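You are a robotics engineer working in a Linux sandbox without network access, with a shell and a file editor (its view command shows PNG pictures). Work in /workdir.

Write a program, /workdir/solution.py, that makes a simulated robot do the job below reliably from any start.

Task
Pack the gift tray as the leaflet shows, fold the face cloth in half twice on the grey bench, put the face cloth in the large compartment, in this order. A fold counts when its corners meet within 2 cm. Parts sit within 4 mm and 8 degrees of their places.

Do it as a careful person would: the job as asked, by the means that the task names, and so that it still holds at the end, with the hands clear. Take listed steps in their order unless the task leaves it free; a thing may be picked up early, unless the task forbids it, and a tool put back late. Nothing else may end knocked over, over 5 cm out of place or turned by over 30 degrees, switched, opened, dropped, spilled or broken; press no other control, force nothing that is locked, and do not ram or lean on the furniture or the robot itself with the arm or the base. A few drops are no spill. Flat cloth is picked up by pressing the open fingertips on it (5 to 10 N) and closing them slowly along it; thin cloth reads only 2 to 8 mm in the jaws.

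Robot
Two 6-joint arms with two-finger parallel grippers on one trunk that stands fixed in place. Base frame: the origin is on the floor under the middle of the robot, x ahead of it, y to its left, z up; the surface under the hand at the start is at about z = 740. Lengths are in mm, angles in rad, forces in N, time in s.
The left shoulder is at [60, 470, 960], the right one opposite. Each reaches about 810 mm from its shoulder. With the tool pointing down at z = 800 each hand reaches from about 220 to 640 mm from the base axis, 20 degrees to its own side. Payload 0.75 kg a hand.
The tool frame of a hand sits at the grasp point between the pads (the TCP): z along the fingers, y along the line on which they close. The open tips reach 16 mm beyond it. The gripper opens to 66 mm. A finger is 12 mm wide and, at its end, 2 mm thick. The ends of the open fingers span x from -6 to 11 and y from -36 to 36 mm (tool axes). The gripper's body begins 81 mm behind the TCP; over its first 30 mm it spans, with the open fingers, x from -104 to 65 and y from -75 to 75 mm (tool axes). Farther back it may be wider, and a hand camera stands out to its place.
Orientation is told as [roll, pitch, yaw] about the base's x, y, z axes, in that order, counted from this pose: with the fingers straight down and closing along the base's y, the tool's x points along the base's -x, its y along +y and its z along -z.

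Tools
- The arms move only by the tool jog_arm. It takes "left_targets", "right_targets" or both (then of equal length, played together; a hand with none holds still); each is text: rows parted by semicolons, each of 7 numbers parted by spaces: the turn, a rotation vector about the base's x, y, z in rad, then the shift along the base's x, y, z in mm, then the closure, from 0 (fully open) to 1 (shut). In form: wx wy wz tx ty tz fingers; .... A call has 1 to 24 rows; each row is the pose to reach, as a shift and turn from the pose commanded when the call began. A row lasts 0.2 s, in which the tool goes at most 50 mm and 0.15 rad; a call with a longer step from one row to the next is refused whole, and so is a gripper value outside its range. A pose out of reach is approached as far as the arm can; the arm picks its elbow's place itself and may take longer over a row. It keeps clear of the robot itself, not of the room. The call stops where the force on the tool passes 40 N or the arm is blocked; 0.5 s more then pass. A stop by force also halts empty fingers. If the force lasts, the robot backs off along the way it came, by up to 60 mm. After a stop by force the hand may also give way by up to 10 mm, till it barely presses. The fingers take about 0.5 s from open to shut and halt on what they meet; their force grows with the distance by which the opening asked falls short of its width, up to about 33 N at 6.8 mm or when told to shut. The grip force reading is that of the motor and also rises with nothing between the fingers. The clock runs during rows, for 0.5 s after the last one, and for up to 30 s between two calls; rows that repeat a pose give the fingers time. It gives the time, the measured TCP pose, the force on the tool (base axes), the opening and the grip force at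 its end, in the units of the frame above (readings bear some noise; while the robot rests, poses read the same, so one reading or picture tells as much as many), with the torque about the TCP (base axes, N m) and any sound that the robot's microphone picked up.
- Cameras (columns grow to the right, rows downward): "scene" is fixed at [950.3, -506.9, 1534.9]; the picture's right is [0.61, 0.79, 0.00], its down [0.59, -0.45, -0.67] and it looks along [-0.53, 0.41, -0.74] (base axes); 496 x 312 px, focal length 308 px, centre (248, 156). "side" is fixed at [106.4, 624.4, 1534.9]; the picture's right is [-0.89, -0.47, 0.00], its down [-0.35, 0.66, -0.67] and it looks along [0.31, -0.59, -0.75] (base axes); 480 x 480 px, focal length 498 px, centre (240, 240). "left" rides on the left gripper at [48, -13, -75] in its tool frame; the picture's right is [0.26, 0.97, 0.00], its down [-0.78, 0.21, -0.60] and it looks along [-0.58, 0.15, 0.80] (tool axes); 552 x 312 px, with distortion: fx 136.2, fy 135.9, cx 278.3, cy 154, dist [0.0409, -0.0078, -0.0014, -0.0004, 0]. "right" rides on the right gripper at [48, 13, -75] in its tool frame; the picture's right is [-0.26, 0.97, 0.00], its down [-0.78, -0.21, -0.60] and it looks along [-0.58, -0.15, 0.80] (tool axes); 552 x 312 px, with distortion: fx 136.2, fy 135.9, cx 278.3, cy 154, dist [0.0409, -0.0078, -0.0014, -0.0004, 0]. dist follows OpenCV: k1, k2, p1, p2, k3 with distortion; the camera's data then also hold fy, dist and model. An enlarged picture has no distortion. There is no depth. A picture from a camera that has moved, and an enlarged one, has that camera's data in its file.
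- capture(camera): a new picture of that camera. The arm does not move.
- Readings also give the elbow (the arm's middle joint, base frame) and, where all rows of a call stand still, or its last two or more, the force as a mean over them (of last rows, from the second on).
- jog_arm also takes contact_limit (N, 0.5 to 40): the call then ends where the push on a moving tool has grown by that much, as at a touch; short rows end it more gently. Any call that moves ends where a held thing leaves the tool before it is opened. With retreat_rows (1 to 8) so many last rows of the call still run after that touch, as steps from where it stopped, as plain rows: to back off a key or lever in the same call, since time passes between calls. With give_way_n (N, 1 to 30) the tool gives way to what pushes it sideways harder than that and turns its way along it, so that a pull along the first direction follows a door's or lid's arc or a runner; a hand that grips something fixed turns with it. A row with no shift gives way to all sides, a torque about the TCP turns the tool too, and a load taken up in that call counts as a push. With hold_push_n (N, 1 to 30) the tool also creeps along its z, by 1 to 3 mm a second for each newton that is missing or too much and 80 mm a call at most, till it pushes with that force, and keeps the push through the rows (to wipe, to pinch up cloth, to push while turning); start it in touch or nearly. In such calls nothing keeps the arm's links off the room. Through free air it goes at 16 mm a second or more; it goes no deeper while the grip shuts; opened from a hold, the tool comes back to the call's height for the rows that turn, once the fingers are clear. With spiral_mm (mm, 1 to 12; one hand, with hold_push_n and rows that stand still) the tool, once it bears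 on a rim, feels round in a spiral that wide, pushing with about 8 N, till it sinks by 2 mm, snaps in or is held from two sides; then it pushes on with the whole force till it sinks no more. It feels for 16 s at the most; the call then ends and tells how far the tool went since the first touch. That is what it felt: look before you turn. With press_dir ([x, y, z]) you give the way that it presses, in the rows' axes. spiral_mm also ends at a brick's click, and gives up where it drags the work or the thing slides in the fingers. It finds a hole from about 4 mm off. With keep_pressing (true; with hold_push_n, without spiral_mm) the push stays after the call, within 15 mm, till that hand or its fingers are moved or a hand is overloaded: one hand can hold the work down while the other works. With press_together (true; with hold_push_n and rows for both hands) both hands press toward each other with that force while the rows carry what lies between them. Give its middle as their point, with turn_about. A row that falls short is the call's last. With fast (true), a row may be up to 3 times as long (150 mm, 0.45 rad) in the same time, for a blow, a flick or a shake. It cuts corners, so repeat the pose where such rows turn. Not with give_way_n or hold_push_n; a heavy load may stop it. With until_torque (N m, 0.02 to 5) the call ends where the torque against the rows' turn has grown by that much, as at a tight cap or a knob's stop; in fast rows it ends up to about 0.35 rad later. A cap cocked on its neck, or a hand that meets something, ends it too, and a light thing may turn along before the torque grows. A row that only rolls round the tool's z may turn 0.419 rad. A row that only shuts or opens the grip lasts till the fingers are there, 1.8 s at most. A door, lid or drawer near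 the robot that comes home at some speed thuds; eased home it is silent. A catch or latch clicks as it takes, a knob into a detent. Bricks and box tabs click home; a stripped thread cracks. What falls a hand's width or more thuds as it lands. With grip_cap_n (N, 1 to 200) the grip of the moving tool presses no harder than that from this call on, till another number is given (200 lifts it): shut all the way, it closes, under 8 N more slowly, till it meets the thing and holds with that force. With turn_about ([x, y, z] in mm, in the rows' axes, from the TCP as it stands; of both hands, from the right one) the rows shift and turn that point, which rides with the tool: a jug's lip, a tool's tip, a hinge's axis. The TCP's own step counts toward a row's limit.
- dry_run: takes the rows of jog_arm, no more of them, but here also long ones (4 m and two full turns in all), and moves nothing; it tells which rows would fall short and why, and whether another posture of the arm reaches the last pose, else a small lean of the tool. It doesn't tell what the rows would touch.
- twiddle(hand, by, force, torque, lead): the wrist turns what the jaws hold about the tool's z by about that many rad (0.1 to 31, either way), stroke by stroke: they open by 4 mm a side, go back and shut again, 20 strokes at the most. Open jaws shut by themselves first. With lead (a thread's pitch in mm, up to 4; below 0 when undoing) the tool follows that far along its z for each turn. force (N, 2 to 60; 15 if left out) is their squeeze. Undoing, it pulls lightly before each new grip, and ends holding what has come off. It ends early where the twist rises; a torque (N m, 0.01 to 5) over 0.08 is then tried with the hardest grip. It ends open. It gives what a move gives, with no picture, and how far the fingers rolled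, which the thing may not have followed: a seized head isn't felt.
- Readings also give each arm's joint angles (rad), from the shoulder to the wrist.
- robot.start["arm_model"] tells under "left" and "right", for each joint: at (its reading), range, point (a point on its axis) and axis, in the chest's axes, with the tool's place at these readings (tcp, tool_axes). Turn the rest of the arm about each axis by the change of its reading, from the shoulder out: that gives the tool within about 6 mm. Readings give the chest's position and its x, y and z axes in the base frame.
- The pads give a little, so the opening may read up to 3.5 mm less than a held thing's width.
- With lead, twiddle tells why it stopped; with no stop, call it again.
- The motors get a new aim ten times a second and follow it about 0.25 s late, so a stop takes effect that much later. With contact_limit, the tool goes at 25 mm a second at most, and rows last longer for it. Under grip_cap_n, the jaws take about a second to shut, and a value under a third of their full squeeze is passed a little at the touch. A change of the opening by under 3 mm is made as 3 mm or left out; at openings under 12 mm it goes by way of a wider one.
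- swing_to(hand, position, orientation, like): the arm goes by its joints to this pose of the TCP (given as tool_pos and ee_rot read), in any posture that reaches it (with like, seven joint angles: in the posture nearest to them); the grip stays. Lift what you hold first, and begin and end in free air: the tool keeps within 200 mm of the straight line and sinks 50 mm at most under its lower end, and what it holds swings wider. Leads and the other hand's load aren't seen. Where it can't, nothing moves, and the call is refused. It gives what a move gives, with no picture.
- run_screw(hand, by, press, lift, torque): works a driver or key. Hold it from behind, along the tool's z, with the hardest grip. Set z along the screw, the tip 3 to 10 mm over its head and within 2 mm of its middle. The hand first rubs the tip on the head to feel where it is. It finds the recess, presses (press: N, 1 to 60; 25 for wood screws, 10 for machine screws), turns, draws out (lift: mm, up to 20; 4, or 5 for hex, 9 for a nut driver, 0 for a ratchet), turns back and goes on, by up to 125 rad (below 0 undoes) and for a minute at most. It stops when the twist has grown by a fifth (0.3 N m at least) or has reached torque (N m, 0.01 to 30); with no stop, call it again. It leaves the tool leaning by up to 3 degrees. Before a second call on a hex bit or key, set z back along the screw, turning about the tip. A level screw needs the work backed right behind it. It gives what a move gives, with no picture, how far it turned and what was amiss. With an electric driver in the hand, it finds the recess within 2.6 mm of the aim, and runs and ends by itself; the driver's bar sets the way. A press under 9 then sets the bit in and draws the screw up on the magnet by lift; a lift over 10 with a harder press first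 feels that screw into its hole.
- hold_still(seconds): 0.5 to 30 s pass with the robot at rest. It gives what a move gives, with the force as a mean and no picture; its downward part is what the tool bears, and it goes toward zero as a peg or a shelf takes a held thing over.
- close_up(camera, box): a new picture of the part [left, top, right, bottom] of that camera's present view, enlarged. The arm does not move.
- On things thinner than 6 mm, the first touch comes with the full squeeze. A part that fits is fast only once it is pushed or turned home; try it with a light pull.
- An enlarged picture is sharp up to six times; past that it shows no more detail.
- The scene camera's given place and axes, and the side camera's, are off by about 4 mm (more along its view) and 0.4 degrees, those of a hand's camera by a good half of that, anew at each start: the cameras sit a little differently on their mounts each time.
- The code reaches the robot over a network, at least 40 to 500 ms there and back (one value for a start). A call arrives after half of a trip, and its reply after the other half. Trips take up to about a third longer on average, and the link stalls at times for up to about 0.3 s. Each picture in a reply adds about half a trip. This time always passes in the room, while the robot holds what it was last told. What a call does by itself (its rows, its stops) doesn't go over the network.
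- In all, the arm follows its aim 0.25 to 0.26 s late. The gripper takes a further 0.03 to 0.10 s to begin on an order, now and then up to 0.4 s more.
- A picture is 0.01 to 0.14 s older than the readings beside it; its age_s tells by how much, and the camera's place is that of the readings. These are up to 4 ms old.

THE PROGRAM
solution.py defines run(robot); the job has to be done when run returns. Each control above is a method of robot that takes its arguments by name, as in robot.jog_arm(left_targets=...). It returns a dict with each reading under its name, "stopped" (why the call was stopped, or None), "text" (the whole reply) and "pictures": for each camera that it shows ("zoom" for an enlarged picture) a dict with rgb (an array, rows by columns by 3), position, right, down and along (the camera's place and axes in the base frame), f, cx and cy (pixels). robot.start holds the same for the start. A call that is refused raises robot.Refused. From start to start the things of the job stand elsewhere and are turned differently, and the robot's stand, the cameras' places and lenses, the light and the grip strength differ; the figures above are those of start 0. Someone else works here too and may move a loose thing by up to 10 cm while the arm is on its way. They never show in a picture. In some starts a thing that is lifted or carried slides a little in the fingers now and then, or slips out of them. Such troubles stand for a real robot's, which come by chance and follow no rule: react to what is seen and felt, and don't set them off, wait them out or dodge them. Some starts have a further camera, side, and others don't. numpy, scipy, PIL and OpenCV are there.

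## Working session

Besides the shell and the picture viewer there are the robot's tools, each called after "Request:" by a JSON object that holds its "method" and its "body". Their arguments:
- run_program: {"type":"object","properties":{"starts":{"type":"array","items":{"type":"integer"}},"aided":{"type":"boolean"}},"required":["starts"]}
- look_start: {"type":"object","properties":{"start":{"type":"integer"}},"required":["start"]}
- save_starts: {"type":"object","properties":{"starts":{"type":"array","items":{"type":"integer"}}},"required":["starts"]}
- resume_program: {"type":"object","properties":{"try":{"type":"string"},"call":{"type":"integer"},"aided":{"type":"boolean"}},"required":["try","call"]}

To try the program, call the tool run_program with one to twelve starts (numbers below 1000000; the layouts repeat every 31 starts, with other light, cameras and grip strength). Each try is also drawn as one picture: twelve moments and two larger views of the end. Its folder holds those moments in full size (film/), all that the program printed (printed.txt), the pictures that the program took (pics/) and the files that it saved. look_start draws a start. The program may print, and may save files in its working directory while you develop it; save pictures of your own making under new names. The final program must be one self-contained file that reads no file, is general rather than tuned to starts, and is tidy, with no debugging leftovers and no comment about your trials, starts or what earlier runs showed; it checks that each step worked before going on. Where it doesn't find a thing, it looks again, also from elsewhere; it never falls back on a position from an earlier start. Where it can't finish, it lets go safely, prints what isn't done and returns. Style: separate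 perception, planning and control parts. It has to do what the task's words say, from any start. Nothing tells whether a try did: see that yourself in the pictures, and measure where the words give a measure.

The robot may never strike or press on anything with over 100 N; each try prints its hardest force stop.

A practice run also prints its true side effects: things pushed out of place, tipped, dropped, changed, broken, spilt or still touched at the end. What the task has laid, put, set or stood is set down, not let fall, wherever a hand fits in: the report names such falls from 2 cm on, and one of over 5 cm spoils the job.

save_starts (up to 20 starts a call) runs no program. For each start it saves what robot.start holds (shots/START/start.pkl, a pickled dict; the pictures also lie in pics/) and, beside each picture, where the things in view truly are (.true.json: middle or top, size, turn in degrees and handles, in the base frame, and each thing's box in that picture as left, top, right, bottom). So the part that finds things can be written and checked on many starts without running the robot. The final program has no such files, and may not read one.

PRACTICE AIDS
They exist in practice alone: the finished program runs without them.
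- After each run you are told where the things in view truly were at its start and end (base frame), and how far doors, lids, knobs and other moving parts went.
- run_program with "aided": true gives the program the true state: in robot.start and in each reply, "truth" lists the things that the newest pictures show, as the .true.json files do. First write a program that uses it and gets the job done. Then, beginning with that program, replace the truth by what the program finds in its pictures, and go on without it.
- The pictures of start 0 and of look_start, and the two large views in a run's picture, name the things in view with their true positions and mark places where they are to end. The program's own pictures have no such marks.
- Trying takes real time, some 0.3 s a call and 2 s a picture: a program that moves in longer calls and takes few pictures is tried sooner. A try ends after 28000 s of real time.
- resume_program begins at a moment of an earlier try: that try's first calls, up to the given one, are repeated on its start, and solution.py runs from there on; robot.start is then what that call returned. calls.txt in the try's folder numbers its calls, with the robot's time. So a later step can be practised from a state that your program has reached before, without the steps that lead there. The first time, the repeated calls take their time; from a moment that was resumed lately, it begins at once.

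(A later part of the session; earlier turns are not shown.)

```bash
cd /workdir && cat src/c_perception.py
```

```text
# ====================================================================== perception

class View:
    """An undistorted picture with its camera's data."""

    def __init__(self, camera, picture, joints=None, opening=None):
        self.camera, self.joints, self.opening = camera, joints, opening
        self.read_frame = camera_frame(picture)
        self.focal, self.centre = picture["f"], np.array([picture["cx"], picture["cy"]]) - 0.5
        self.rgb = cv2.GaussianBlur(picture["rgb"].astype(np.float32), (0, 0), 0.7)
        self.log = np.log(self.rgb + 12)
        tint = np.ptp(self.log, axis=2)
        level = self.log.mean(axis=2)
        self.white = np.median(self.log[(tint < max(0.16, np.percentile(tint, 3))) & (level > 4.3)]
                               if ((tint < 0.16) & (level > 4.3)).mean() > 0.03 else np.full((1, 3), 5.0), axis=0)
        dark = (level < min(self.white.mean() - 0.62, 4.35)) & (tint < 0.2)
        self.robot = cv2.dilate(cv2.morphologyEx(dark.astype(np.uint8), cv2.MORPH_OPEN, np.ones((5, 5))),
                                np.ones((5, 5)))

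    def pixels(self, points):
        """Where points in the camera's axes show."""
        return self.centre + self.focal * points[..., :2] / np.maximum(points[..., 2:], 1.0)

    def sample(self, image, pixels):
        """The image at these pixels; NaN outside it."""
        maps = pixels.astype(np.float32)
        return cv2.remap(image.astype(np.float32), maps[..., 0], maps[..., 1], cv2.INTER_LINEAR,
                         borderMode=cv2.BORDER_CONSTANT, borderValue=(np.nan,) * 4)

    def coloured(self, colours):
        """Mask of the pixels of some colour classes."""
        log = cv2.GaussianBlur(self.log, (0, 0), 0.7) - self.white
        red, blue, level = log[..., 0] - log[..., 1], log[..., 2] - log[..., 1], log.mean(axis=2)
        masks = {"teal": (red < -0.13) & (blue > -0.2) & (blue < 0.1),
                 "brown": (red - blue > 0.24) & (red > 0.06) & (blue < -0.11) & (blue < -0.6 * red),
                 "pink": (red > 0.11) & (blue > -0.4 * red - 0.05) & (blue < 0.55 * red),
                 "purple": (blue > 0.14) & (red > 0.06) & (blue > 0.9 * red)}
        return np.any([masks[colour] for colour in colours], axis=0) & (level > -1.45)


def camera_frame(picture):
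    return frame(picture["position"], nearest_turn(np.array([picture[k] for k in ("right", "down", "along")]).T))


class Plan:
    """A map of the bench as seen from above."""

    def __init__(self, low, high, cell):
        self.low, self.cell = np.array(low, float), cell
        self.places = np.stack(np.meshgrid(*(np.arange(a, b, cell) for a, b in zip(low, high))), axis=-1)

    def drawn(self, view, camera, image, z):
        """The image laid on the level z; NaN where the view does not reach."""
        points = np.concatenate([self.places, np.full(self.places.shape[:2] + (1,), z)], axis=-1)
        return view.sample(image, view.pixels(apply(inverse(camera), points)).clip(-9, 9999))

    def disc(self, diameter):
        return cv2.getStructuringElement(cv2.MORPH_ELLIPSE, (int(diameter / self.cell) | 1,) * 2)

    def outlines(self, mask):
        """The outlines of the mask's patches, the largest first."""
        found = cv2.findContours(mask.astype(np.uint8), cv2.RETR_EXTERNAL, cv2.CHAIN_APPROX_NONE)[0]
        return [self.low + self.cell * c[:, 0] for c in sorted(found, key=cv2.contourArea, reverse=True)]


def stencils(shape, yaw, cell):
    """Pairs of masks: where the shape's colour should show from above, and where it should not."""
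    border = 20 if shape is TRAY else 11
    half = int((norm(shape.size[:2]) / 2 + border) / cell) + 1
    grid = np.stack(np.meshgrid(*[np.arange(-half, half + 1) * cell] * 2), axis=-1)
    x, y = grid @ heading(yaw), grid @ heading(yaw + np.pi / 2)
    beyond = norm(grid) - 19 if shape is LIGHT else np.maximum(abs(x) - shape.size[0] / 2, abs(y) - shape.size[1] / 2)
    inside, outside = beyond < -1, (beyond > 3) & (beyond < border)
    if shape is not TRAY:
        return [(inside, outside)]
    insert = (abs(x - WELLS_X) < 46) & (abs(y) < 104)
    cut_out = (abs(x - WELLS_X) < 27) & (abs(y) < 49)
    return [(inside & ~insert, outside), (cut_out, insert & (abs(x - WELLS_X) > 30))]


def sightings(view, camera, shape, low, high, count=3):
    """Places in an area that look like the shape, as (score, place, yaw), the likeliest first."""
    margin = shape.size[0] / 2 + 25
    plan = Plan(np.asarray(low) - margin, np.asarray(high) + margin, 5.0 if shape is TRAY else 2.5)
    z = BENCH + shape.size[2] * (1.0 if shape is LIGHT else 0.5)
    seen = (plan.drawn(view, camera, view.robot, z) < 0.5).astype(np.float32)
    mask = (plan.drawn(view, camera, view.coloured(shape.colours), z) > 0.5).astype(np.float32)
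    if shape is not TRAY:
        mask = cv2.morphologyEx(mask, cv2.MORPH_CLOSE, plan.disc(17))

    def share(stencil):
        kernel = (stencil / stencil.sum()).astype(np.float32)
        visible, coloured = (cv2.filter2D(image, -1, kernel, borderType=cv2.BORDER_CONSTANT)
                             for image in (seen, mask * seen))
        return (coloured + 0.15 * (1 - visible)) / (visible + 0.3 * (1 - visible))

    yaws = [0.0] if shape is LIGHT else np.radians(np.arange(0, 360 if shape is TRAY else 180, 7.5))
    scores = [np.mean([share(inside) - share(outside) for inside, outside in stencils(shape, yaw, plan.cell)], axis=0)
              for yaw in yaws]
    best, which = np.max(scores, axis=0), np.argmax(scores, axis=0)
    best[~((plan.places >= low) & (plan.places <= high)).all(axis=2)] = 0
    result = []
    while len(result) < count and best.max() > 0.42:
        peak = np.unravel_index(best.argmax(), best.shape)
        result.append((best[peak], plan.places[peak], yaws[which[peak]]))
        best[norm(plan.places - plan.places[peak]) < 0.45 * (shape.size[0] + shape.size[1])] = 0
    return result


def covered_bench(world, views, plan, colours):
    """Mask of the cells that show one of the colours in some view and bare bench in none."""
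    result = np.zeros(plan.places.shape[:2], bool)
    for z in (BENCH + 3, BENCH + 22):
        taken, bare = np.zeros_like(result), np.zeros_like(result)
        for view in views:
            camera = world.camera(view)
            shown = plan.drawn(view, camera, view.coloured(colours), z)
            taken |= shown > 0.5
            bare |= (shown < 0.5) & (plan.drawn(view, camera, view.robot, z) < 0.5)
        result |= taken & ~bare
    return cv2.morphologyEx(result.astype(np.uint8), cv2.MORPH_OPEN, plan.disc(12)) > 0


def cloth_around(view, camera, place):
    """The places round the given one at which the cloth shows, and how far within its outline they lie."""
    plan = Plan(place - 110, place + 110, 2.0)
    mask = (plan.drawn(view, camera, view.coloured(["purple"]), BENCH + 12) > 0.5).astype(np.uint8)
    mask = cv2.morphologyEx(mask, cv2.MORPH_OPEN, plan.disc(8)) > 0
    return plan.places[mask], plan.cell * ndimage.distance_transform_edt(mask)[mask]


def seating(shape, sights, level):
    """Where a part that should stand on a level is, how it is turned, and how far its top's ends stand too high.

    Each sight is an eye's place and the frame at which the part seems to be from there. Its distance is the
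    least sure of what a picture tells, so only the lines of sight are used.
    """
    top = level + shape.size[2]
    ends = block(np.array([-0.9, 0.9]) * (shape.size[0] - shape.size[1]), [0], shape.size[2:])
    eyes = np.array([eye for eye, _ in sights])
    lines = np.array([unit(apply(place, ends) - eye) for eye, place in sights])
    spots = eyes[:, None, :2] + lines[..., :2] * (top - eyes[:, None, 2:]) / lines[..., 2:]
    across = np.eye(3) - lines[..., None] * lines[..., None, :]
    crossings = np.linalg.solve(across.sum(axis=0), np.einsum("keij,kj->ei", across, eyes)[..., None])
    return spots.mean(axis=(0, 1)), angle_of(sum(place[:2, 0] for _, place in sights)), crossings[:, 2, 0] - top


def flat_outline(piece, to_camera):
    """The piece's corners that make its outline, in order, and where they lie in the picture plane."""
    points = apply(to_camera, piece)
    flat = points[:, :2] / np.maximum(points[:, 2:], 1.0)
    order = cv2.convexHull((flat * 1000).astype(np.float32), returnPoints=False)[:, 0]
    return piece[order], flat[order]


def covered(flat_points, outline, margin=0.0):
    """Which points of the picture plane lie within a convex outline."""
    sides = unit(np.roll(outline, -1, axis=0) - outline)
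    return (cross(sides, flat_points[:, None] - outline) > -margin).all(axis=1)


def rim_points(piece, to_camera, spacing):
    """Points along the piece's outline, with their places and outward normals in the picture plane."""
    corners, flat = flat_outline(piece, to_camera)
    following = np.roll(corners, -1, axis=0)
    lengths = np.maximum(norm(following - corners), 1e-6)
    ends = np.cumsum(lengths)
    along = np.arange(spacing / 2, ends[-1], spacing)
    side = np.searchsorted(ends, along)
    points = following[side] + (corners - following)[side] * ((ends[side] - along) / lengths[side])[:, None]
    tangents = unit(np.roll(flat, -1, axis=0) - flat)[side]
    seen = apply(to_camera, points)
    ahead = seen[:, 2] > 15
    return points[ahead], seen[ahead, :2] / seen[ahead, 2:], (tangents[:, ::-1] * [1, -1])[ahead]


def visible_rims(view, thing, to_camera, screens):
    """Points of the thing's outline that nothing hides, with their outward normals in the picture."""
    shape = thing.shape
    pieces = finger_pieces(view.opening) if shape is FINGERS else shape.pieces
    outlines = [flat_outline(piece, to_camera)[1] for piece in pieces]
    pixel = 1 / view.focal
    groups = []
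    for k, piece in enumerate(pieces):
        points, flat, normals = rim_points(piece, to_camera, 1.2 if shape is FINGERS else shape.size[1] / 30)
        free = points[:, 2] > (-12 if shape is FINGERS else thing.sunk - 0.1)
        for other in outlines[:k] + outlines[k + 1:]:
            free &= ~covered(flat + 3 * pixel * normals, other, 1.5 * pixel)
        groups.append((points[free], flat[free], normals[free]))
    if shape is TRAY:
        floor, brim = INSERT_WINDOW
        for piece, window, sign in [(floor, brim, -1), (brim, floor, -1)] + [(cut, brim, 1) for cut in shape.hollows]:
            points, flat, normals = rim_points(piece, to_camera, 3.0 if sign > 0 else 5.0)
            free = covered(flat, flat_outline(window, to_camera)[1], -3 * pixel)
            groups.append((points[free], flat[free], sign * normals[free]))
    points, flat, normals = (np.concatenate(column) for column in zip(*groups))
    pixels = view.centre + view.focal * flat
    free = ((pixels > 6) & (pixels < np.array(view.robot.shape[::-1]) - 7)).all(axis=1)
    for screen in screens:
        free &= ~covered(flat, screen, 4 * pixel)
    if shape is not FINGERS:
        free[free] = view.robot[tuple(pixels[free].round().astype(int).T[::-1])] == 0
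    return points[free], pixels[free], normals[free]


def find_edges(view, shape, pixels, normals, reach):
    """How far along each normal the shape's edge lies, in pixels; NaN where none shows within reach."""
    offsets = np.arange(-np.ceil(reach.max()) - 5, np.ceil(reach.max()) + 5.1, 0.5)
    lines = pixels[:, None] + offsets[:, None] * normals[:, None]
    profile = view.sample(((view.log - view.white) @ shape.contrast).clip(*shape.span), lines)
    if shape is not FINGERS:
        profile[~(view.sample(view.robot, lines) < 0.5)] = np.nan
    smooth = ndimage.uniform_filter1d(np.nan_to_num(profile), 4, axis=1) + 0 * profile
    steps = np.nan_to_num(smooth[:, 6:-14] + smooth[:, 7:-13] - smooth[:, 14:-6] - smooth[:, 15:-5]) / 2
    middles = offsets[10:-10]
    steps[abs(middles) > reach[:, None] + 0.5] = 0
    best = np.argmax(steps * np.exp(-0.5 * (middles / reach[:, None]) ** 2), axis=1)
    rows = np.arange(len(pixels))
    colours = np.nan_to_num(view.sample(view.rgb, lines))[rows[:, None], best[:, None] + np.arange(4, 17)]
    across = colours[:, :2].mean(axis=1) - colours[:, -2:].mean(axis=1)
    slopes = np.einsum("nkc,nc->nk", -np.diff(colours, axis=1), across)
    slopes = np.maximum(slopes - 0.3 * slopes.max(axis=1, keepdims=True), 0) + 1e-9
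    fine = slopes @ np.arange(-2.75, 3, 0.5) / slopes.sum(axis=1)
    return np.where(steps[rows, best] > 0.07, middles[best] + fine, np.nan)


def top_face(view, shape, to_camera, margin):
    """A plan of the shape's top face with a margin round it, and the redness that the view shows on it."""
    half = shape.size[:2] / 2 + margin
    plan = Plan(-half, half + 0.1, 0.5)
    redness = (view.log - view.white) @ np.array([1, -1, 0], np.float32)
    return plan, np.nan_to_num(plan.drawn(view, inverse(to_camera), redness, shape.size[2]))


def find_pattern(view, thing, to_camera):
    """Points of the thing's top face and the pixels at which its pattern shows them, once along each picture axis."""
    plan, face = top_face(view, thing.shape, to_camera, 16)
    match, pattern = max(((cv2.minMaxLoc(cv2.matchTemplate(face, pattern, cv2.TM_CCOEFF_NORMED)), pattern)
                          for pattern in (thing.pattern, thing.pattern[::-1, ::-1].copy())), key=lambda pair: pair[0][1])
    warp = np.array([[1, 0, match[3][0]], [0, 1, match[3][1]], [0, 0, 1]], np.float32)
    try:
        likeness, warp = cv2.findTransformECC(pattern, face, warp, cv2.MOTION_HOMOGRAPHY, (3, 40, 1e-4), None, 5)
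    except cv2.error:
        return None
    if likeness < 0.85:
        return None
    size = np.array(pattern.shape[::-1]) - 1
    cells = block(*np.linspace((0, 0), size, 4).T, [0])[:, :2]
    seen = plan.low + plan.cell * cv2.perspectiveTransform(cells[None], warp)[0]
    points, seen = (np.c_[flat, np.full(len(flat), thing.shape.size[2])] for flat in (plan.cell * (cells - size / 2), seen))
    return points.repeat(2, axis=0), view.pixels(apply(to_camera, seen)).repeat(2, axis=0), np.tile(np.eye(2), (len(seen), 1))


class Belief:
    """A Gaussian over named blocks of small corrections."""

    def __init__(self):
        self.blocks, self.mean, self.spread = {}, np.zeros(0), np.zeros((0, 0))

    def fade(self, name, keep, deviations):
        """Keeps a share of what is known of a block and adds fresh doubt."""
        if name not in self.blocks:
            self.blocks[name] = len(self.mean) + np.arange(len(deviations))
            self.mean = np.pad(self.mean, (0, len(deviations)))
            self.spread = np.pad(self.spread, (0, len(deviations)))
        index = self.blocks[name]
        self.mean[index] *= keep
        self.spread[index] *= keep
        self.spread[:, index] *= keep
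        self.spread[index, index] += np.square(deviations)


class Thing:
    """A thing's place: in the base frame, or in the tool's frame of the hand that holds it.

    sunk is how deep it sits in something else; contents gives the places, in its frame, of the things in it.
    pattern is the look of its top face, taken from a view in which the share clarity of its outline was found.
    """

    def __init__(self, shape):
        self.shape, self.base, self.holder = shape, None, None
        self.sunk, self.contents = 0.0, {}
        self.pattern, self.clarity = None, 0.0


Fit = namedtuple("Fit", "mean spread shares")


class World:
    """What is known of the arms' errors and the things' places, and its upkeep from pictures."""

    JOINT_ERROR = np.radians([1.2, 1.0, 1.2, 3.0, 2.0, 2.0])
    JOINT_PLAY = np.radians([0.08, 0.08, 0.1, 0.2, 0.2, 0.2])
    MOUNT_ERROR = [2.5, 2.5, 2.5, 0.003, 0.003, 0.003]

    def __init__(self, start):
        self.arms = {hand: Arm(start["arm_model"][hand], np.array(start["chest position"])) for hand in HANDS}
        self.joints = {hand: np.array(start[hand + "_joint angles"])[Arm.JOINTS] for hand in HANDS}
        self.openings = {hand: start[hand + "_opening"] for hand in HANDS}
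        self.mounts = {hand: inverse(self.arms[hand].tool_at(self.joints[hand]))
                       @ camera_frame(start["pictures"][hand]) for hand in HANDS}
        self.belief = Belief()
        self.belief.fade("scene", 0, [4, 4, 6, 0.007, 0.007, 0.007])
        for hand in HANDS:
            self.belief.fade((hand, "joints"), 0, self.JOINT_ERROR)
            self.belief.fade((hand, "play"), 0, self.JOINT_PLAY)
            self.belief.fade((hand, "mount"), 0, self.MOUNT_ERROR)

    def part(self, name, mean=None):
        return (self.belief.mean if mean is None else mean)[self.belief.blocks[name]]

    def joint_offsets(self, hand, mean=None):
        return self.part((hand, "joints"), mean) + self.part((hand, "play"), mean)

    def arm_moved(self, hand, joints):
        """Takes a new reading; joints that have moved may sit differently in their play."""
        moved = norm(joints - self.joints[hand])
        keep = np.exp(-moved / 0.25)
        self.belief.fade((hand, "play"), keep, self.JOINT_PLAY * np.sqrt(1 - keep ** 2))
        self.belief.fade((hand, "joints"), 1, np.full(6, 0.0012 * np.sqrt(moved)))
        self.joints[hand] = joints

    def tool(self, hand):
        return self.arms[hand].tool_at(self.joints[hand] + self.joint_offsets(hand))

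    def camera(self, view, mean=None):
        if view.camera not in HANDS:
            return view.read_frame @ nudge(self.part(view.camera, mean))
        arm = self.arms[view.camera]
        error = arm.tool_at(view.joints + self.joint_offsets(view.camera, mean)) @ inverse(arm.tool_at(view.joints))
        return error @ view.read_frame @ nudge(self.part((view.camera, "mount"), mean))

    def place_of(self, thing):
        own = thing.base @ nudge(self.part(thing))
        return self.tool(thing.holder) @ own if thing.holder else own

    def put(self, thing, base, deviations, holder=None, sunk=0.0):
        thing.base, thing.holder, thing.sunk = base, holder, sunk
        self.belief.fade(thing, 0, deviations)

    def lay(self, thing, place, yaw, doubt, z=BENCH):
        """Notes that the thing lies level at about this place."""
        self.put(thing, level_frame(*place, z, yaw), [doubt, doubt, 0.2, 0.002, 0.002, min(doubt / 60, 0.3)])

    def jostled(self, thing):
        """Notes that the thing may have been pushed a little."""
        self.belief.fade(thing, 1, [2.5, 2.5, 0, 0, 0, 0.012])

    def to_camera(self, view, things, mean):
        """Each thing's frame in the camera's axes."""
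        from_base = inverse(self.camera(view, mean))
        result = []
        for thing in things:
            own = np.eye(4) if thing.shape is FINGERS else thing.base @ nudge(self.part(thing, mean))
            if thing.holder or thing.shape is FINGERS:
                result.append(inverse(self.mounts[view.camera] @ nudge(self.part((view.camera, "mount"), mean))) @ own)
            else:
                result.append(from_base @ own)
        return result

    def fit(self, view, things, reach, guess=None, by_pattern=True):
        """Fits the things, given from front to back, to the picture: by their patterns, or else by their outlines.

        Returns the new mean and spread and, for each thing, the share of its outline that was found.
        """
        names = [(view.camera, kind) for kind in ("joints", "play", "mount")] if view.camera in HANDS else [view.camera]
        index = np.concatenate([self.belief.blocks[name] for name in names + things if name in self.belief.blocks])
        prior = np.linalg.inv(self.belief.spread)
        mean = self.belief.mean.copy() if guess is None else guess
        for within in (reach, *np.geomspace(reach, 1.0, int(2 * np.log(reach)) + 2), 0.5):
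            edges = self.edges(view, things, mean, within, by_pattern)
            found = np.concatenate([~np.isnan(edge[3]) for edge in edges])
            doubt, wide = (np.concatenate([edge[k] for edge in edges]) for k in (4, 5))
            misses = self.misses(view, things, edges, mean)
            slopes = np.zeros((len(misses), len(mean)))
            for k in index:
                slopes[:, k] = (self.misses(view, things, edges, mean + 1e-5 * np.eye(len(mean))[k]) - misses) / 1e-5
            step = np.zeros(len(mean))
            for scale in np.maximum([wide, wide / 2, wide / 3, wide / 4], 0.7):
                weights = found / (1 + ((misses + slopes @ step) / scale) ** 2) ** 2 / doubt ** 2
                information = prior + slopes.T * weights @ slopes
                step = np.linalg.solve(information, prior @ (self.belief.mean - mean) - slopes.T @ (weights * misses))
            mean = mean + step
        close = np.split(found & (abs(misses + slopes @ step) < 1.5), np.cumsum([len(e[0]) for e in edges])[:-1])
        return Fit(mean, np.linalg.inv(information), [part.sum() / max(len(part), 25) for part in close])

    def edges(self, view, things, mean, reach, by_pattern):
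        """For each thing: its points, their pixels and directions, the offsets found along these, doubts and reaches."""
        result, screens = [], []
        if view.camera in HANDS and things[0].shape is not FINGERS:
            to_camera = self.to_camera(view, [Thing(FINGERS)], mean)[0]
            screens = [flat_outline(piece, to_camera)[1] for piece in finger_pieces(view.opening)]
        for thing, to_camera in zip(things, self.to_camera(view, things, mean)):
            screens += [flat_outline(other.shape.body, to_camera @ place)[1] for other, place in thing.contents.items()]
            marks = by_pattern and thing.pattern is not None and find_pattern(view, thing, to_camera)
            points, pixels, normals = marks or visible_rims(view, thing, to_camera, screens)
            scale = view.focal / apply(to_camera, points)[:, 2]
            wide = np.clip(reach * scale, 2.5, 45)
            offsets = np.zeros(len(points))
            if len(points) and not marks:
                offsets = find_edges(view, thing.shape, pixels, normals, wide)
            doubt = np.hypot(0.35, 0.2 * scale) * np.sqrt(1 + len(points) / 12)
            result.append((points, pixels, normals, offsets, doubt, wide))
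            if thing.shape is not FINGERS:
                screens.append(flat_outline(thing.shape.body, to_camera)[1])
        return result

    def misses(self, view, things, edges, mean):
        return np.concatenate([((view.pixels(apply(to_camera, points)) - pixels) * normals).sum(axis=1)
                               - np.nan_to_num(offsets) for to_camera, (points, pixels, normals, offsets, *_)
                               in zip(self.to_camera(view, things, mean), edges)])

    def sound_fit(self, view, things, reach, guess=None, least=0.5, by_pattern=True):
        """The fit, if it finds that share of every thing within reach and is believable; else None.

        The rack may fit better a slat farther on.
        """
        fit = self.fit(view, things, reach, guess, by_pattern)
        if things[0].shape is RACK and 0.3 < fit.shares[0] < 0.8:
            pitch = SLAT_PITCH * np.eye(len(fit.mean))[self.belief.blocks[things[0]][0]]
            for other in [self.fit(view, things, reach, fit.mean + side * pitch) for side in (1, -1)]:
                fit = other if other.shares[0] > fit.shares[0] + 0.08 else fit
        change = fit.mean - self.belief.mean
        return fit if min(fit.shares) >= least and change @ np.linalg.solve(self.belief.spread, change) < 60 else None

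    def adopt(self, fit):
        if fit:
            self.belief.mean, self.belief.spread = fit.mean, (fit.spread + fit.spread.T) / 2
        return bool(fit)

    def update(self, view, things, reach, guess=None, least=0.5):
        """Takes the picture in, if it fits. The soap's pattern is learnt from the clearest view of its outline."""
        first = things[0]
        if first.shape is SOAP and not first.holder and first.clarity < 0.9:
            fit = self.sound_fit(view, things, reach, guess, max(0.85, first.clarity) if first.clarity else least, False)
            if self.adopt(fit):
                first.pattern = top_face(view, first.shape, self.to_camera(view, [first], fit.mean)[0], -3.5)[1]
                first.clarity = fit.shares[0]
            if fit or not first.clarity:
                return bool(fit)
        return self.adopt(self.sound_fit(view, things, reach, guess, least))

    def remeasure(self, view, things, base, doubts, least=0.5, **setting):
        """Measures the first thing anew, from a supposed place and with the least of the doubts that lets it fit well."""
        best = None
        for deviations in doubts:
            self.put(things[0], base, deviations, **setting)
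            fit = self.sound_fit(view, things, 3.5 + deviations[0], least=least)
            if fit and (not best or fit.shares[0] > best.shares[0] + 0.12):
                best = fit
            if best and best.shares[0] > 0.8:
                break
        self.put(things[0], base, doubts[0], **setting)
        return self.adopt(best)

    def update_at(self, view, thing, place, yaw, level=True):
        """Updates with a thing that was sighted, moved or not: level on the bench, or else lying on something."""
        before = (thing.base, self.belief.mean.copy(), self.belief.spread.copy())
        period = 2 * np.pi if thing.shape is TRAY else np.pi
        turned = 0.0 if thing.shape is LIGHT else wrap(yaw - yaw_of(thing.base), period)
        guess = self.belief.mean.copy()
        guess[self.belief.blocks[thing]] = [*apply(inverse(thing.base), np.array([*place, BENCH]))[:2], 0, 0, 0, turned]
        reach, least = (14, 0.62) if thing.shape is TRAY else (8, 0.5)
        if level and abs(thing.base[2, 3] - BENCH) < 1 and self.update(view, [thing], reach, guess, least):
            return True
        if level:
            self.lay(thing, place, yaw, 20)
        else:
            eye, spot = self.camera(view)[:3, 3], np.array([*place, BENCH + thing.shape.size[2] / 2])
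            spot += (eye - spot) * 12 / (eye[2] - spot[2])
            self.put(thing, level_frame(*spot[:2], BENCH + 12, yaw), [12, 12, 9, 0.2, 0.2, 0.25])
        if self.update(view, [thing], reach, least=least):
            return True
        thing.base, self.belief.mean, self.belief.spread = before
        return False

    def outline_points(self, thing):
        half = thing.shape.size / 2
        return apply(self.place_of(thing), block((-half[0], half[0]), (-half[1], half[1]), (0, 2 * half[2])))


class Eyes:
    """Takes pictures."""

    def __init__(self, robot, world):
        self.robot, self.world = robot, world

    def look(self, camera, points=None, margin=12):
        """A picture of the camera's whole view, or of the part in which the points show."""
        first = self.robot.start["pictures"][camera]
        size = np.array(first["rgb"].shape[1::-1], float)
        low, high = np.zeros(2), size
        if points is not None:
            place = self.world.tool(camera) @ self.world.mounts[camera] if camera in HANDS else camera_frame(first)
            seen = apply(inverse(place), points)
            pixels = [first["cx"], first["cy"]] + first["f"] * seen[:, :2] / np.maximum(seen[:, 2:], 10)
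            low, high = (pixels.min(axis=0) - margin).clip(0, size), (pixels.max(axis=0) + margin).clip(0, size)
            half = size / 2 * np.clip(max((high - low) / size), 0.3, 1.0)
            middle = ((low + high) / 2).clip(half, size - half)
            low, high = middle - half, middle + half
        reply = self.robot.close_up(camera=camera, box=[round(float(value), 1) for value in (*low, *high)])
        return View(camera, reply["pictures"]["zoom"], self.world.joints.get(camera), self.world.openings.get(camera))
```

```bash
cd /workdir && cat src/d_planning.py exp/dbg.py exp/g1.py tools/final.sh tools/mkc.sh an/tab.py; ls exp an tools
```

```text
# ======================================================================== planning

WORK_AREA = (np.array([235.0, -640.0]), np.array([700.0, 640.0]))
REACH = 588.0
CARRY_HEIGHT = 40.0
TRAVEL_Z = BENCH + 125
GRIP_HEIGHT = {DISH: 8.5, RACK: 13.0, SOAP: 7.0, LIGHT: 10.0}
RELEASE_HEIGHT = {DISH: 2.0, RACK: 5.0, SOAP: 2.0, LIGHT: 1.5}
FINGER_FLOOR = {DISH: 13.0, RACK: 26.0, SOAP: 33.0, LIGHT: 13.0}
SEAT_LEVEL = {DISH: TRAY_FLOOR, RACK: 7.5, SOAP: 30.5, LIGHT: TRAY_FLOOR}
SEAT_DEPTH = {DISH: 7.5, RACK: 15.0, SOAP: 0.0, LIGHT: 7.5}
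RISE_LIMIT = {DISH: 2.4, RACK: 4.5, SOAP: 4.5, LIGHT: 1.2}
GRIPPER_BODY = block((-104, 65), (-75, 75), (-111, -81))
RESTING = {"left": make_pose((300, 250), 1020, 0.0, (0.15, 0)), "right": make_pose((300, -290), 1020, 0.0, (0.15, 0))}


def lookouts(hand):
    """Poses from which a hand's camera sees its side of the bench."""
    rest = RESTING[hand]
    side = np.sign(rest[1])
    return [rest, rest + [0, 0, 20, 0, 0.4, 0], make_pose((330, 470 * side), 1040, 0.0, (0.35, 0)),
            make_pose((340, 110 * side), 1000, 0.0, (0.4, -0.2 * side))]


def turned_near(pose, arm):
    """The pose with its yaw counted so that the wrist need not wind round."""
    bearing = arm.bearing(pose)
    return np.r_[pose[:3], bearing + wrap(pose[3] - bearing), pose[4:]]


def viewpoint(arm, place, distance, yaw=None):
    """The most upright pose in which a hand's camera has a place on the bench in clear view."""
    bearing = arm.bearing(place)
    for lean in np.arange(0, 1.0, 0.04):
        pose = drawn_back(make_pose(place, BENCH, bearing if yaw is None else yaw, lean * heading(bearing)), distance)
        pose[:3] -= (36 - 0.1 * distance) * tool_frame(pose)[:3, 0]
        if arm.stretch(pose) <= REACH:
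            break
    return turned_near(pose, arm)


def run_up(arm, pose):
    """A pose aslant above the given one. Coming from there, the joints' friction and play act alike each time."""
    outward, sideways = heading(arm.bearing(pose)), heading(arm.bearing(pose) + np.pi / 2)
    return pose + np.r_[np.clip(REACH - arm.stretch(pose), 0, 5) * outward + 8 * sideways, 16, 0.05, -0.03 * sideways]


def strain(arm, pose, far):
    """How awkward a pose near the bench is. The gripper should stay short of x = far, where the leaflet leans."""
    body = apply(tool_frame(pose), GRIPPER_BODY)
    winding = abs(wrap(pose[3] - arm.bearing(pose)))
    if arm.stretch(pose) > REACH or body[:, 2].min() < BENCH + 35 or winding > 2.7:
        return np.inf
    return norm(pose[4:]) + 0.1 * winding + max(0.0, (body[:, 0] - 0.5 * (body[:, 2] - BENCH)).max() - far) / 40


def best_pose(arm, place, z, yaws, far, present, sideways=(0.0,)):
    """The least awkward pose at a place that has one of the yaws and leans about its closing line, and its strain.

    Of two that are about as good, it is the one nearer to the present pose.
    """
    choices = []
    for yaw, lean, side in itertools.product(yaws, np.arange(-0.9, 0.91, 0.05), sideways):
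        pose = turned_near(make_pose(place, z, yaw, lean * heading(yaw) + side * heading(yaw + np.pi / 2)), arm)
        choices.append((strain(arm, pose, far) + 4 * abs(side), pose))
    cost, pose = min(choices, key=lambda choice: choice[0] + 0.03 * abs(choice[1][3] - present[3]))
    return pose, cost


def grasp_pose(arm, shape, place, far, present):
    """Where the fingers take a part across its width, and the pose's strain."""
    yaws = np.arange(12) * np.pi / 6 if shape is LIGHT else yaw_of(place) + np.array([0, np.pi])
    return best_pose(arm, place[:2, 3], place[2, 3] + GRIP_HEIGHT[shape], yaws, far, present, (0, -0.1, 0.1, -0.2, 0.2))


def finger_room(pose, width, gap, obstacles):
    """How far the nearest obstacle point is from the space in which the fingers close from gap to width."""
    x, y, z = apply(inverse(tool_frame(pose)), obstacles).T
    rise = FINGERTIPS[2] - z
    return np.max([-rise, abs(x - FINGERTIPS[0]) - 5 - 0.27 * rise, width / 2 - 2 - abs(y),
                   abs(y) - gap / 2 - 2.2 - 0.47 * rise], axis=0).min()


def cramped_grasp(arm, shape, place, gap, obstacles):
    """Where the fingers take a part that lies, maybe tilted, among obstacles, and the pose's strain."""
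    lean = -unit(place[:2, 2]) * min(tilt_of(place), 0.5)
    yaws = np.arange(12) * np.pi / 6 if shape is LIGHT else yaw_of(place) + np.array([0, np.pi])
    shifts = [0] if shape is LIGHT else shape.size[0] * np.array([0, -0.22, 0.22])
    choices = []
    for yaw, shift, height in itertools.product(yaws, shifts, (GRIP_HEIGHT[shape], shape.size[2] - 5.5)):
        spot = apply(place, np.array([shift, 0, height]))
        pose = turned_near(make_pose(spot, spot[2], yaw, lean), arm)
        room = finger_room(pose, shape.size[1], gap, obstacles)
        choices.append((strain(arm, pose, np.inf) + max(0.0, 3 - room) / 3 + abs(shift) / 60 + height / 50, pose))
    cost, pose = min(choices, key=lambda choice: choice[0])
    return pose, cost


def placing_pose(arm, held, goal, yaws):
    """The pose that brings a held part to its goal, turned by that one of the yaws which suits the arm best."""
    poses = [pose_of(goal @ level_frame(0, 0, 0, yaw) @ inverse(held), arm.bearing(goal[:2, 3])) for yaw in yaws]
    return min(poses, key=lambda pose: abs(pose[3] - arm.bearing(pose)) + max(0.0, arm.stretch(pose) - REACH) / 5)


def inspection_poses(arm, shape, goal):
    """Two poses from which a part in its place shows from well apart, over the large compartment for the second."""
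    top, yaw = apply(goal, shape.size * UP), yaw_of(goal)
    return [turned_near(drawn_back(make_pose(top, top[2], yaw, lean * heading(yaw + np.pi / 2)), 70), arm)
            for lean in (-0.1, 0.55)]


def relay_goal(giver, taker, shape, held, clutter, front):
    """A free place on the bench at which one arm can set a held part down and the other can take it."""
    choices = []
    for x, y, yaw in itertools.product(front + np.arange(0, 200, 12), np.arange(-168, 169, 14), np.radians([90, 110, 70, 130, 50])):
        reach = norm(np.array([x, y]) - taker.shoulder[:2])
        if reach > REACH + 70:
            continue
        goal = level_frame(x, y, BENCH, yaw)
        local = abs((clutter - goal[:2, 3]) @ goal[:2, :2]) - shape.size[:2] / 2 - [0, 14]
        room = min(norm(np.maximum(local, 0)).min(initial=35), 35)
        pose = placing_pose(giver, held, goal, (0, np.pi))
        if room > 3 and giver.stretch(pose) <= REACH:
            edge = max(0.0, front + 22 + abs(heading(yaw)[0]) * shape.size[0] / 2 - x)
            choices.append((max(0.0, reach - REACH + 8) / 30 + (35 - room) ** 2 / 250 + edge / 40
                            + 0.3 * abs(yaw - np.pi / 2) + reach / 2000, goal))
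    if not choices:
        raise Trouble("no free place between the arms")
    return min(choices, key=lambda choice: choice[0])[1]


def carry_path(start, end, lift, tall, radius, front):
    """Poses from above start to above end that keep low, going round tall things where that is not far.

    lift is the fingertips' height over the held part's foot; tall holds points on the tops of tall things.
    """
    def sampled(via):
        corners = np.array([start[:2], via, end[:2]])
        lengths = np.r_[0, np.cumsum(norm(np.diff(corners, axis=0)) + 1e-6)]
        along = np.linspace(0, lengths[-1], int(lengths[-1] / 28) + 2)
        places = np.array([np.interp(along, lengths, column) for column in corners.T]).T
        gaps = norm(places[:, None] - tall[:, :2]) - radius
        return places, (tall[:, 2] + 12 - 2 * np.maximum(gaps, 0)).max(axis=1, initial=BENCH + CARRY_HEIGHT)

    middle = (start[:2] + end[:2]) / 2
    vias = [np.maximum(middle + [dx, dy], [front + 10, -np.inf]) for dx in range(-150, 91, 30) for dy in (-50, 0, 50)]
    places, heights = min((sampled(via) for via in [middle, *vias]), key=lambda route: (
        norm(np.diff(route[0], axis=0)).sum() + 3 * (route[1] - BENCH - CARRY_HEIGHT).sum()))
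    shares = np.linspace(0, 1, len(places))[:, None]
    return list(np.c_[places, heights + lift, start[3:] + shares * (end[3:] - start[3:])])


# ---- experiment helpers
import sys, time, pickle
from PIL import Image
np.set_printoptions(precision=2, suppress=True, linewidth=200)
D = np.radians
LIMIT = [800, 1800]
class Spy:
    """wraps robot: logs calls, keeps truth"""
    def __init__(s, robot):
        s.r = robot; s.start = robot.start; s.Refused = robot.Refused; s.n = 0; s.truth = robot.start.get('truth'); s.log = []; s.t = robot.start.get('t', 0); s.t0 = time.time(); s.last = robot.start
    def __getattr__(s, name):
        def f(**k):
            if s.n > LIMIT[0] or time.time() - s.t0 > LIMIT[1]: raise RuntimeError('debug limit')
            r = getattr(s.r, name)(**k); s.n += 1
            if r.get('truth'): s.truth = r['truth']
            if 't' in r: s.t = r['t']
            if 'left_tool_pos' in r: s.last = r
            s.log.append((s.n, name, k, {a: b for a, b in r.items() if a != 'pictures'}))
            if r.get('stopped'): print('STOP', s.n, r['stopped'])
            for l in r.get('text','').split('\n'):
                if 'out of reach' in l or 'short' in l or 'sound' in l: print('NOTE', s.n, l[:200])
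            return r
        return f
    def thing(s, name, k=0): return [x for x in s.truth if x['name'] == name][k]
    def zoom(s, cam, P, radius, name):
        c = s.start['pictures'][cam]
        d = np.array(P) - c['position']; z = d @ c['along']
        u = c['cx'] + c['f'] * (d @ c['right']) / z; v = c['cy'] + c['f'] * (d @ c['down']) / z; r = c['f'] * radius / z
        H, W = c['rgb'].shape[:2]
        p = s.close_up(camera=cam, box=[float(x) for x in (max(0, u - r), max(0, v - r), min(W, u + r), min(H, v + r))])['pictures']['zoom']
        Image.fromarray(p['rgb']).save('z%03d_%s.png' % (s.n, name))
    def done(s):
        pickle.dump(s.log, open('log.pkl', 'wb')); print('real %.0f sim %.0f' % (time.time() - s.t0, s.t)); sys.stdout.flush()
class FakeWorld:
    def __init__(s, start, model):
        s.arms = {h: Arm(model[h], np.array([0, 0, 960.])) for h in HANDS}; s.joints = {}; s.openings = {}
    def joint_offsets(s, h): return np.zeros(6)
    def tool(s, h): return s.arms[h].tool_at(s.joints[h])
@staged
def run(cell,stage):
    f=Folder(cell); L,R=cell.left,cell.right; p=Packer(cell,f)
    try:
        if stage is None:
            cell.calibrate_cameras(); cell.survey_tray(); p.run(); cell.rest(L,R); ck_dump(cell,'packed')
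        if stage=='hem':
            if f.fold_once(): f.folds=1
            else: f.let_go()
        if stage in('once','twice'): f.folds=1+(stage=='twice'); f.centre=f.site-[68,-68*(f.folds-1)]
        f.run(); shot(cell,'end',apply(cell.world.place_of(cell.tray),np.zeros(3)),190)
        if stage is None: p.run()
        print('ALL DONE')
    except Trouble as t: print('TROUBLE',t)
    cell.withdraw(); f.log('END')
_log=Folder.log
def _log2(s,tag):
    _log(s,tag)
    if tag=='HEM': ck_dump(s.cell,'hem')
    if tag in('STATE1','STATE2','FAILED','pair','hung'):
        c=[x for x in s.motion.robot.truth or [] if x['name']=='face cloth']
        shot(s.cell,tag,c[0]['centre'] if c else (*(s.site if s.centre is None else s.centre),760),260 if tag in('FAILED','hung') else 200)
Folder.log=_log2
def _after(name,stage):
    g=getattr(Folder,name)
    def h(s,*a):
        r=g(s,*a)
        if r: ck_dump(s.cell,stage)
        return r
    setattr(Folder,name,h)
_after('fold_once','once'); _after('fold_twice','twice')
#!/bin/sh
cd /workdir; cat src/*.py | grep -v '#D$' | grep -v '^ *self\.log("' > ${1:-solution.py}; python3 -m py_compile ${1:-solution.py}
#!/bin/sh
cd /workdir
python3 - <<'PY'
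import glob,pickle,zlib,base64,os
out=[]
for f in sorted(glob.glob('runs/*/ck_*.pkl'))[-150:]:
    d=pickle.load(open(f,'rb')); d['run']=f.split('/')[1]; out.append(d)
open('tmp/_cks.py','w').write('\nCKS=%r\n'%base64.b64encode(zlib.compress(pickle.dumps(out[::-1]))).decode())
PY
cat src/*.py exp/dbg.py exp/spy2.py tmp/_cks.py exp/ck.py "$@" > solution.py; python3 -m py_compile solution.py
import sys,glob,re,pickle,numpy as np
np.set_printoptions(linewidth=200)
def states(run):
    log=pickle.load(open(run+'/log.pkl','rb')); T={}; last=None
    for n,name,k,r in log:
        c=[x for x in r.get('truth') or [] if x['name']=='face cloth']
        if c: last=np.array(c[0]['own_corners'])
        T[n]=(last,r)
    ev=[]
    for l in open(run+'/out.txt'):
        m=re.match(r'(\w+) +n(\d+) t',l)
        if m: ev.append((m.group(1),int(m.group(2)),l))
    return T,ev
def fmt(v): return '%3d,%3d'%tuple(np.round(v[:2]))
for pat in sys.argv[1:]:
  for run in sorted(glob.glob('/workdir/runs/'+pat)):
    try: T,ev=states(run)
    except Exception as e: continue
    tags=[e[0] for e in ev]
    if 'arc' not in tags: continue
    i=tags.index('arc')
    if 'STATE1' not in tags[:i] or 'pinched' not in tags[:i]: continue
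    s1=max(k for k in range(i) if tags[k]=='STATE1'); p=max(k for k in range(i) if tags[k]=='pinched')
    C=T[ev[s1][1]][0]
    # order: a=lower left, b=lower right, c=upper right, d=upper left
    L=np.argsort(C[:,1]); r=L[:2][np.argsort(C[L[:2],2])]; l=L[2:][np.argsort(C[L[2:],2])]; a,d,b,c=l[0],l[1],r[0],r[1]
    P=T[ev[p][1]][0]
    op=lambda k: float(re.findall(r'o([\d.]+) Fz',ev[k][2])[-1])
    txt='%-12s f1 L %s R %s | pin dy %3d %3d %3d off %3d o%4.1f %4.1f'%(run[-11:],fmt(C[d]-C[a]),fmt(C[c]-C[b]),P[a,1]-C[a,1],P[b,1]-C[b,1],P[c,1]-C[c,1],P[c,1]-P[b,1],op(p),op(i))
    for k in [k for k in range(i,len(tags)) if tags[k]=='STATE2'][:2]:
        E=T[ev[k][1]][0]; txt+=' | %s %s %s S%2.0f'%(fmt(E[d]-E[a]),fmt(E[c]-E[a]),fmt(E[b]-E[a]),np.linalg.norm(E[:,None,:2]-E[:,:2],axis=2).max())
    print(txt)
an:
col.py
con.py
conv.py
conv2.py
cv1.py
cv2_.py
det.py
dims.py
dims2.py
dims3.py
dk.py
fing.py
fing2.py
fit0.py
fit1.py
fit2.py
fit3.py
fit4.py
fric.py
fric2.py
fric3.py
fric4.py
fric5.py
jm.py
lay.py
lib.py
near.py
pairs.py
q.py
rel.py
rise.py
roll.py
seat.py
soap1.py
soap2.py
soap3.py
st2.py
tab.py
tray3.py
tray4.py
truth.py
zerr.py

exp:
_state.py
base.py
c1.py
c2.py
c3.py
c4.py
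c5.py
ck.py
dbg.py
e1.py
e2.py
e3.py
e4.py
e5.py
f1.py
f2.py
f3.py
f4.py
f5.py
f6.py
g1.py
g2.py
p1.py
p2.py
p3.py
p4.py
res.py
spy2.py

tools:
c.sh
ed.py
final.sh
mk.sh
mkc.sh
mkx.sh
mont.py
p.sh
sh2.sh
show.sh
state.py
var.sh
```

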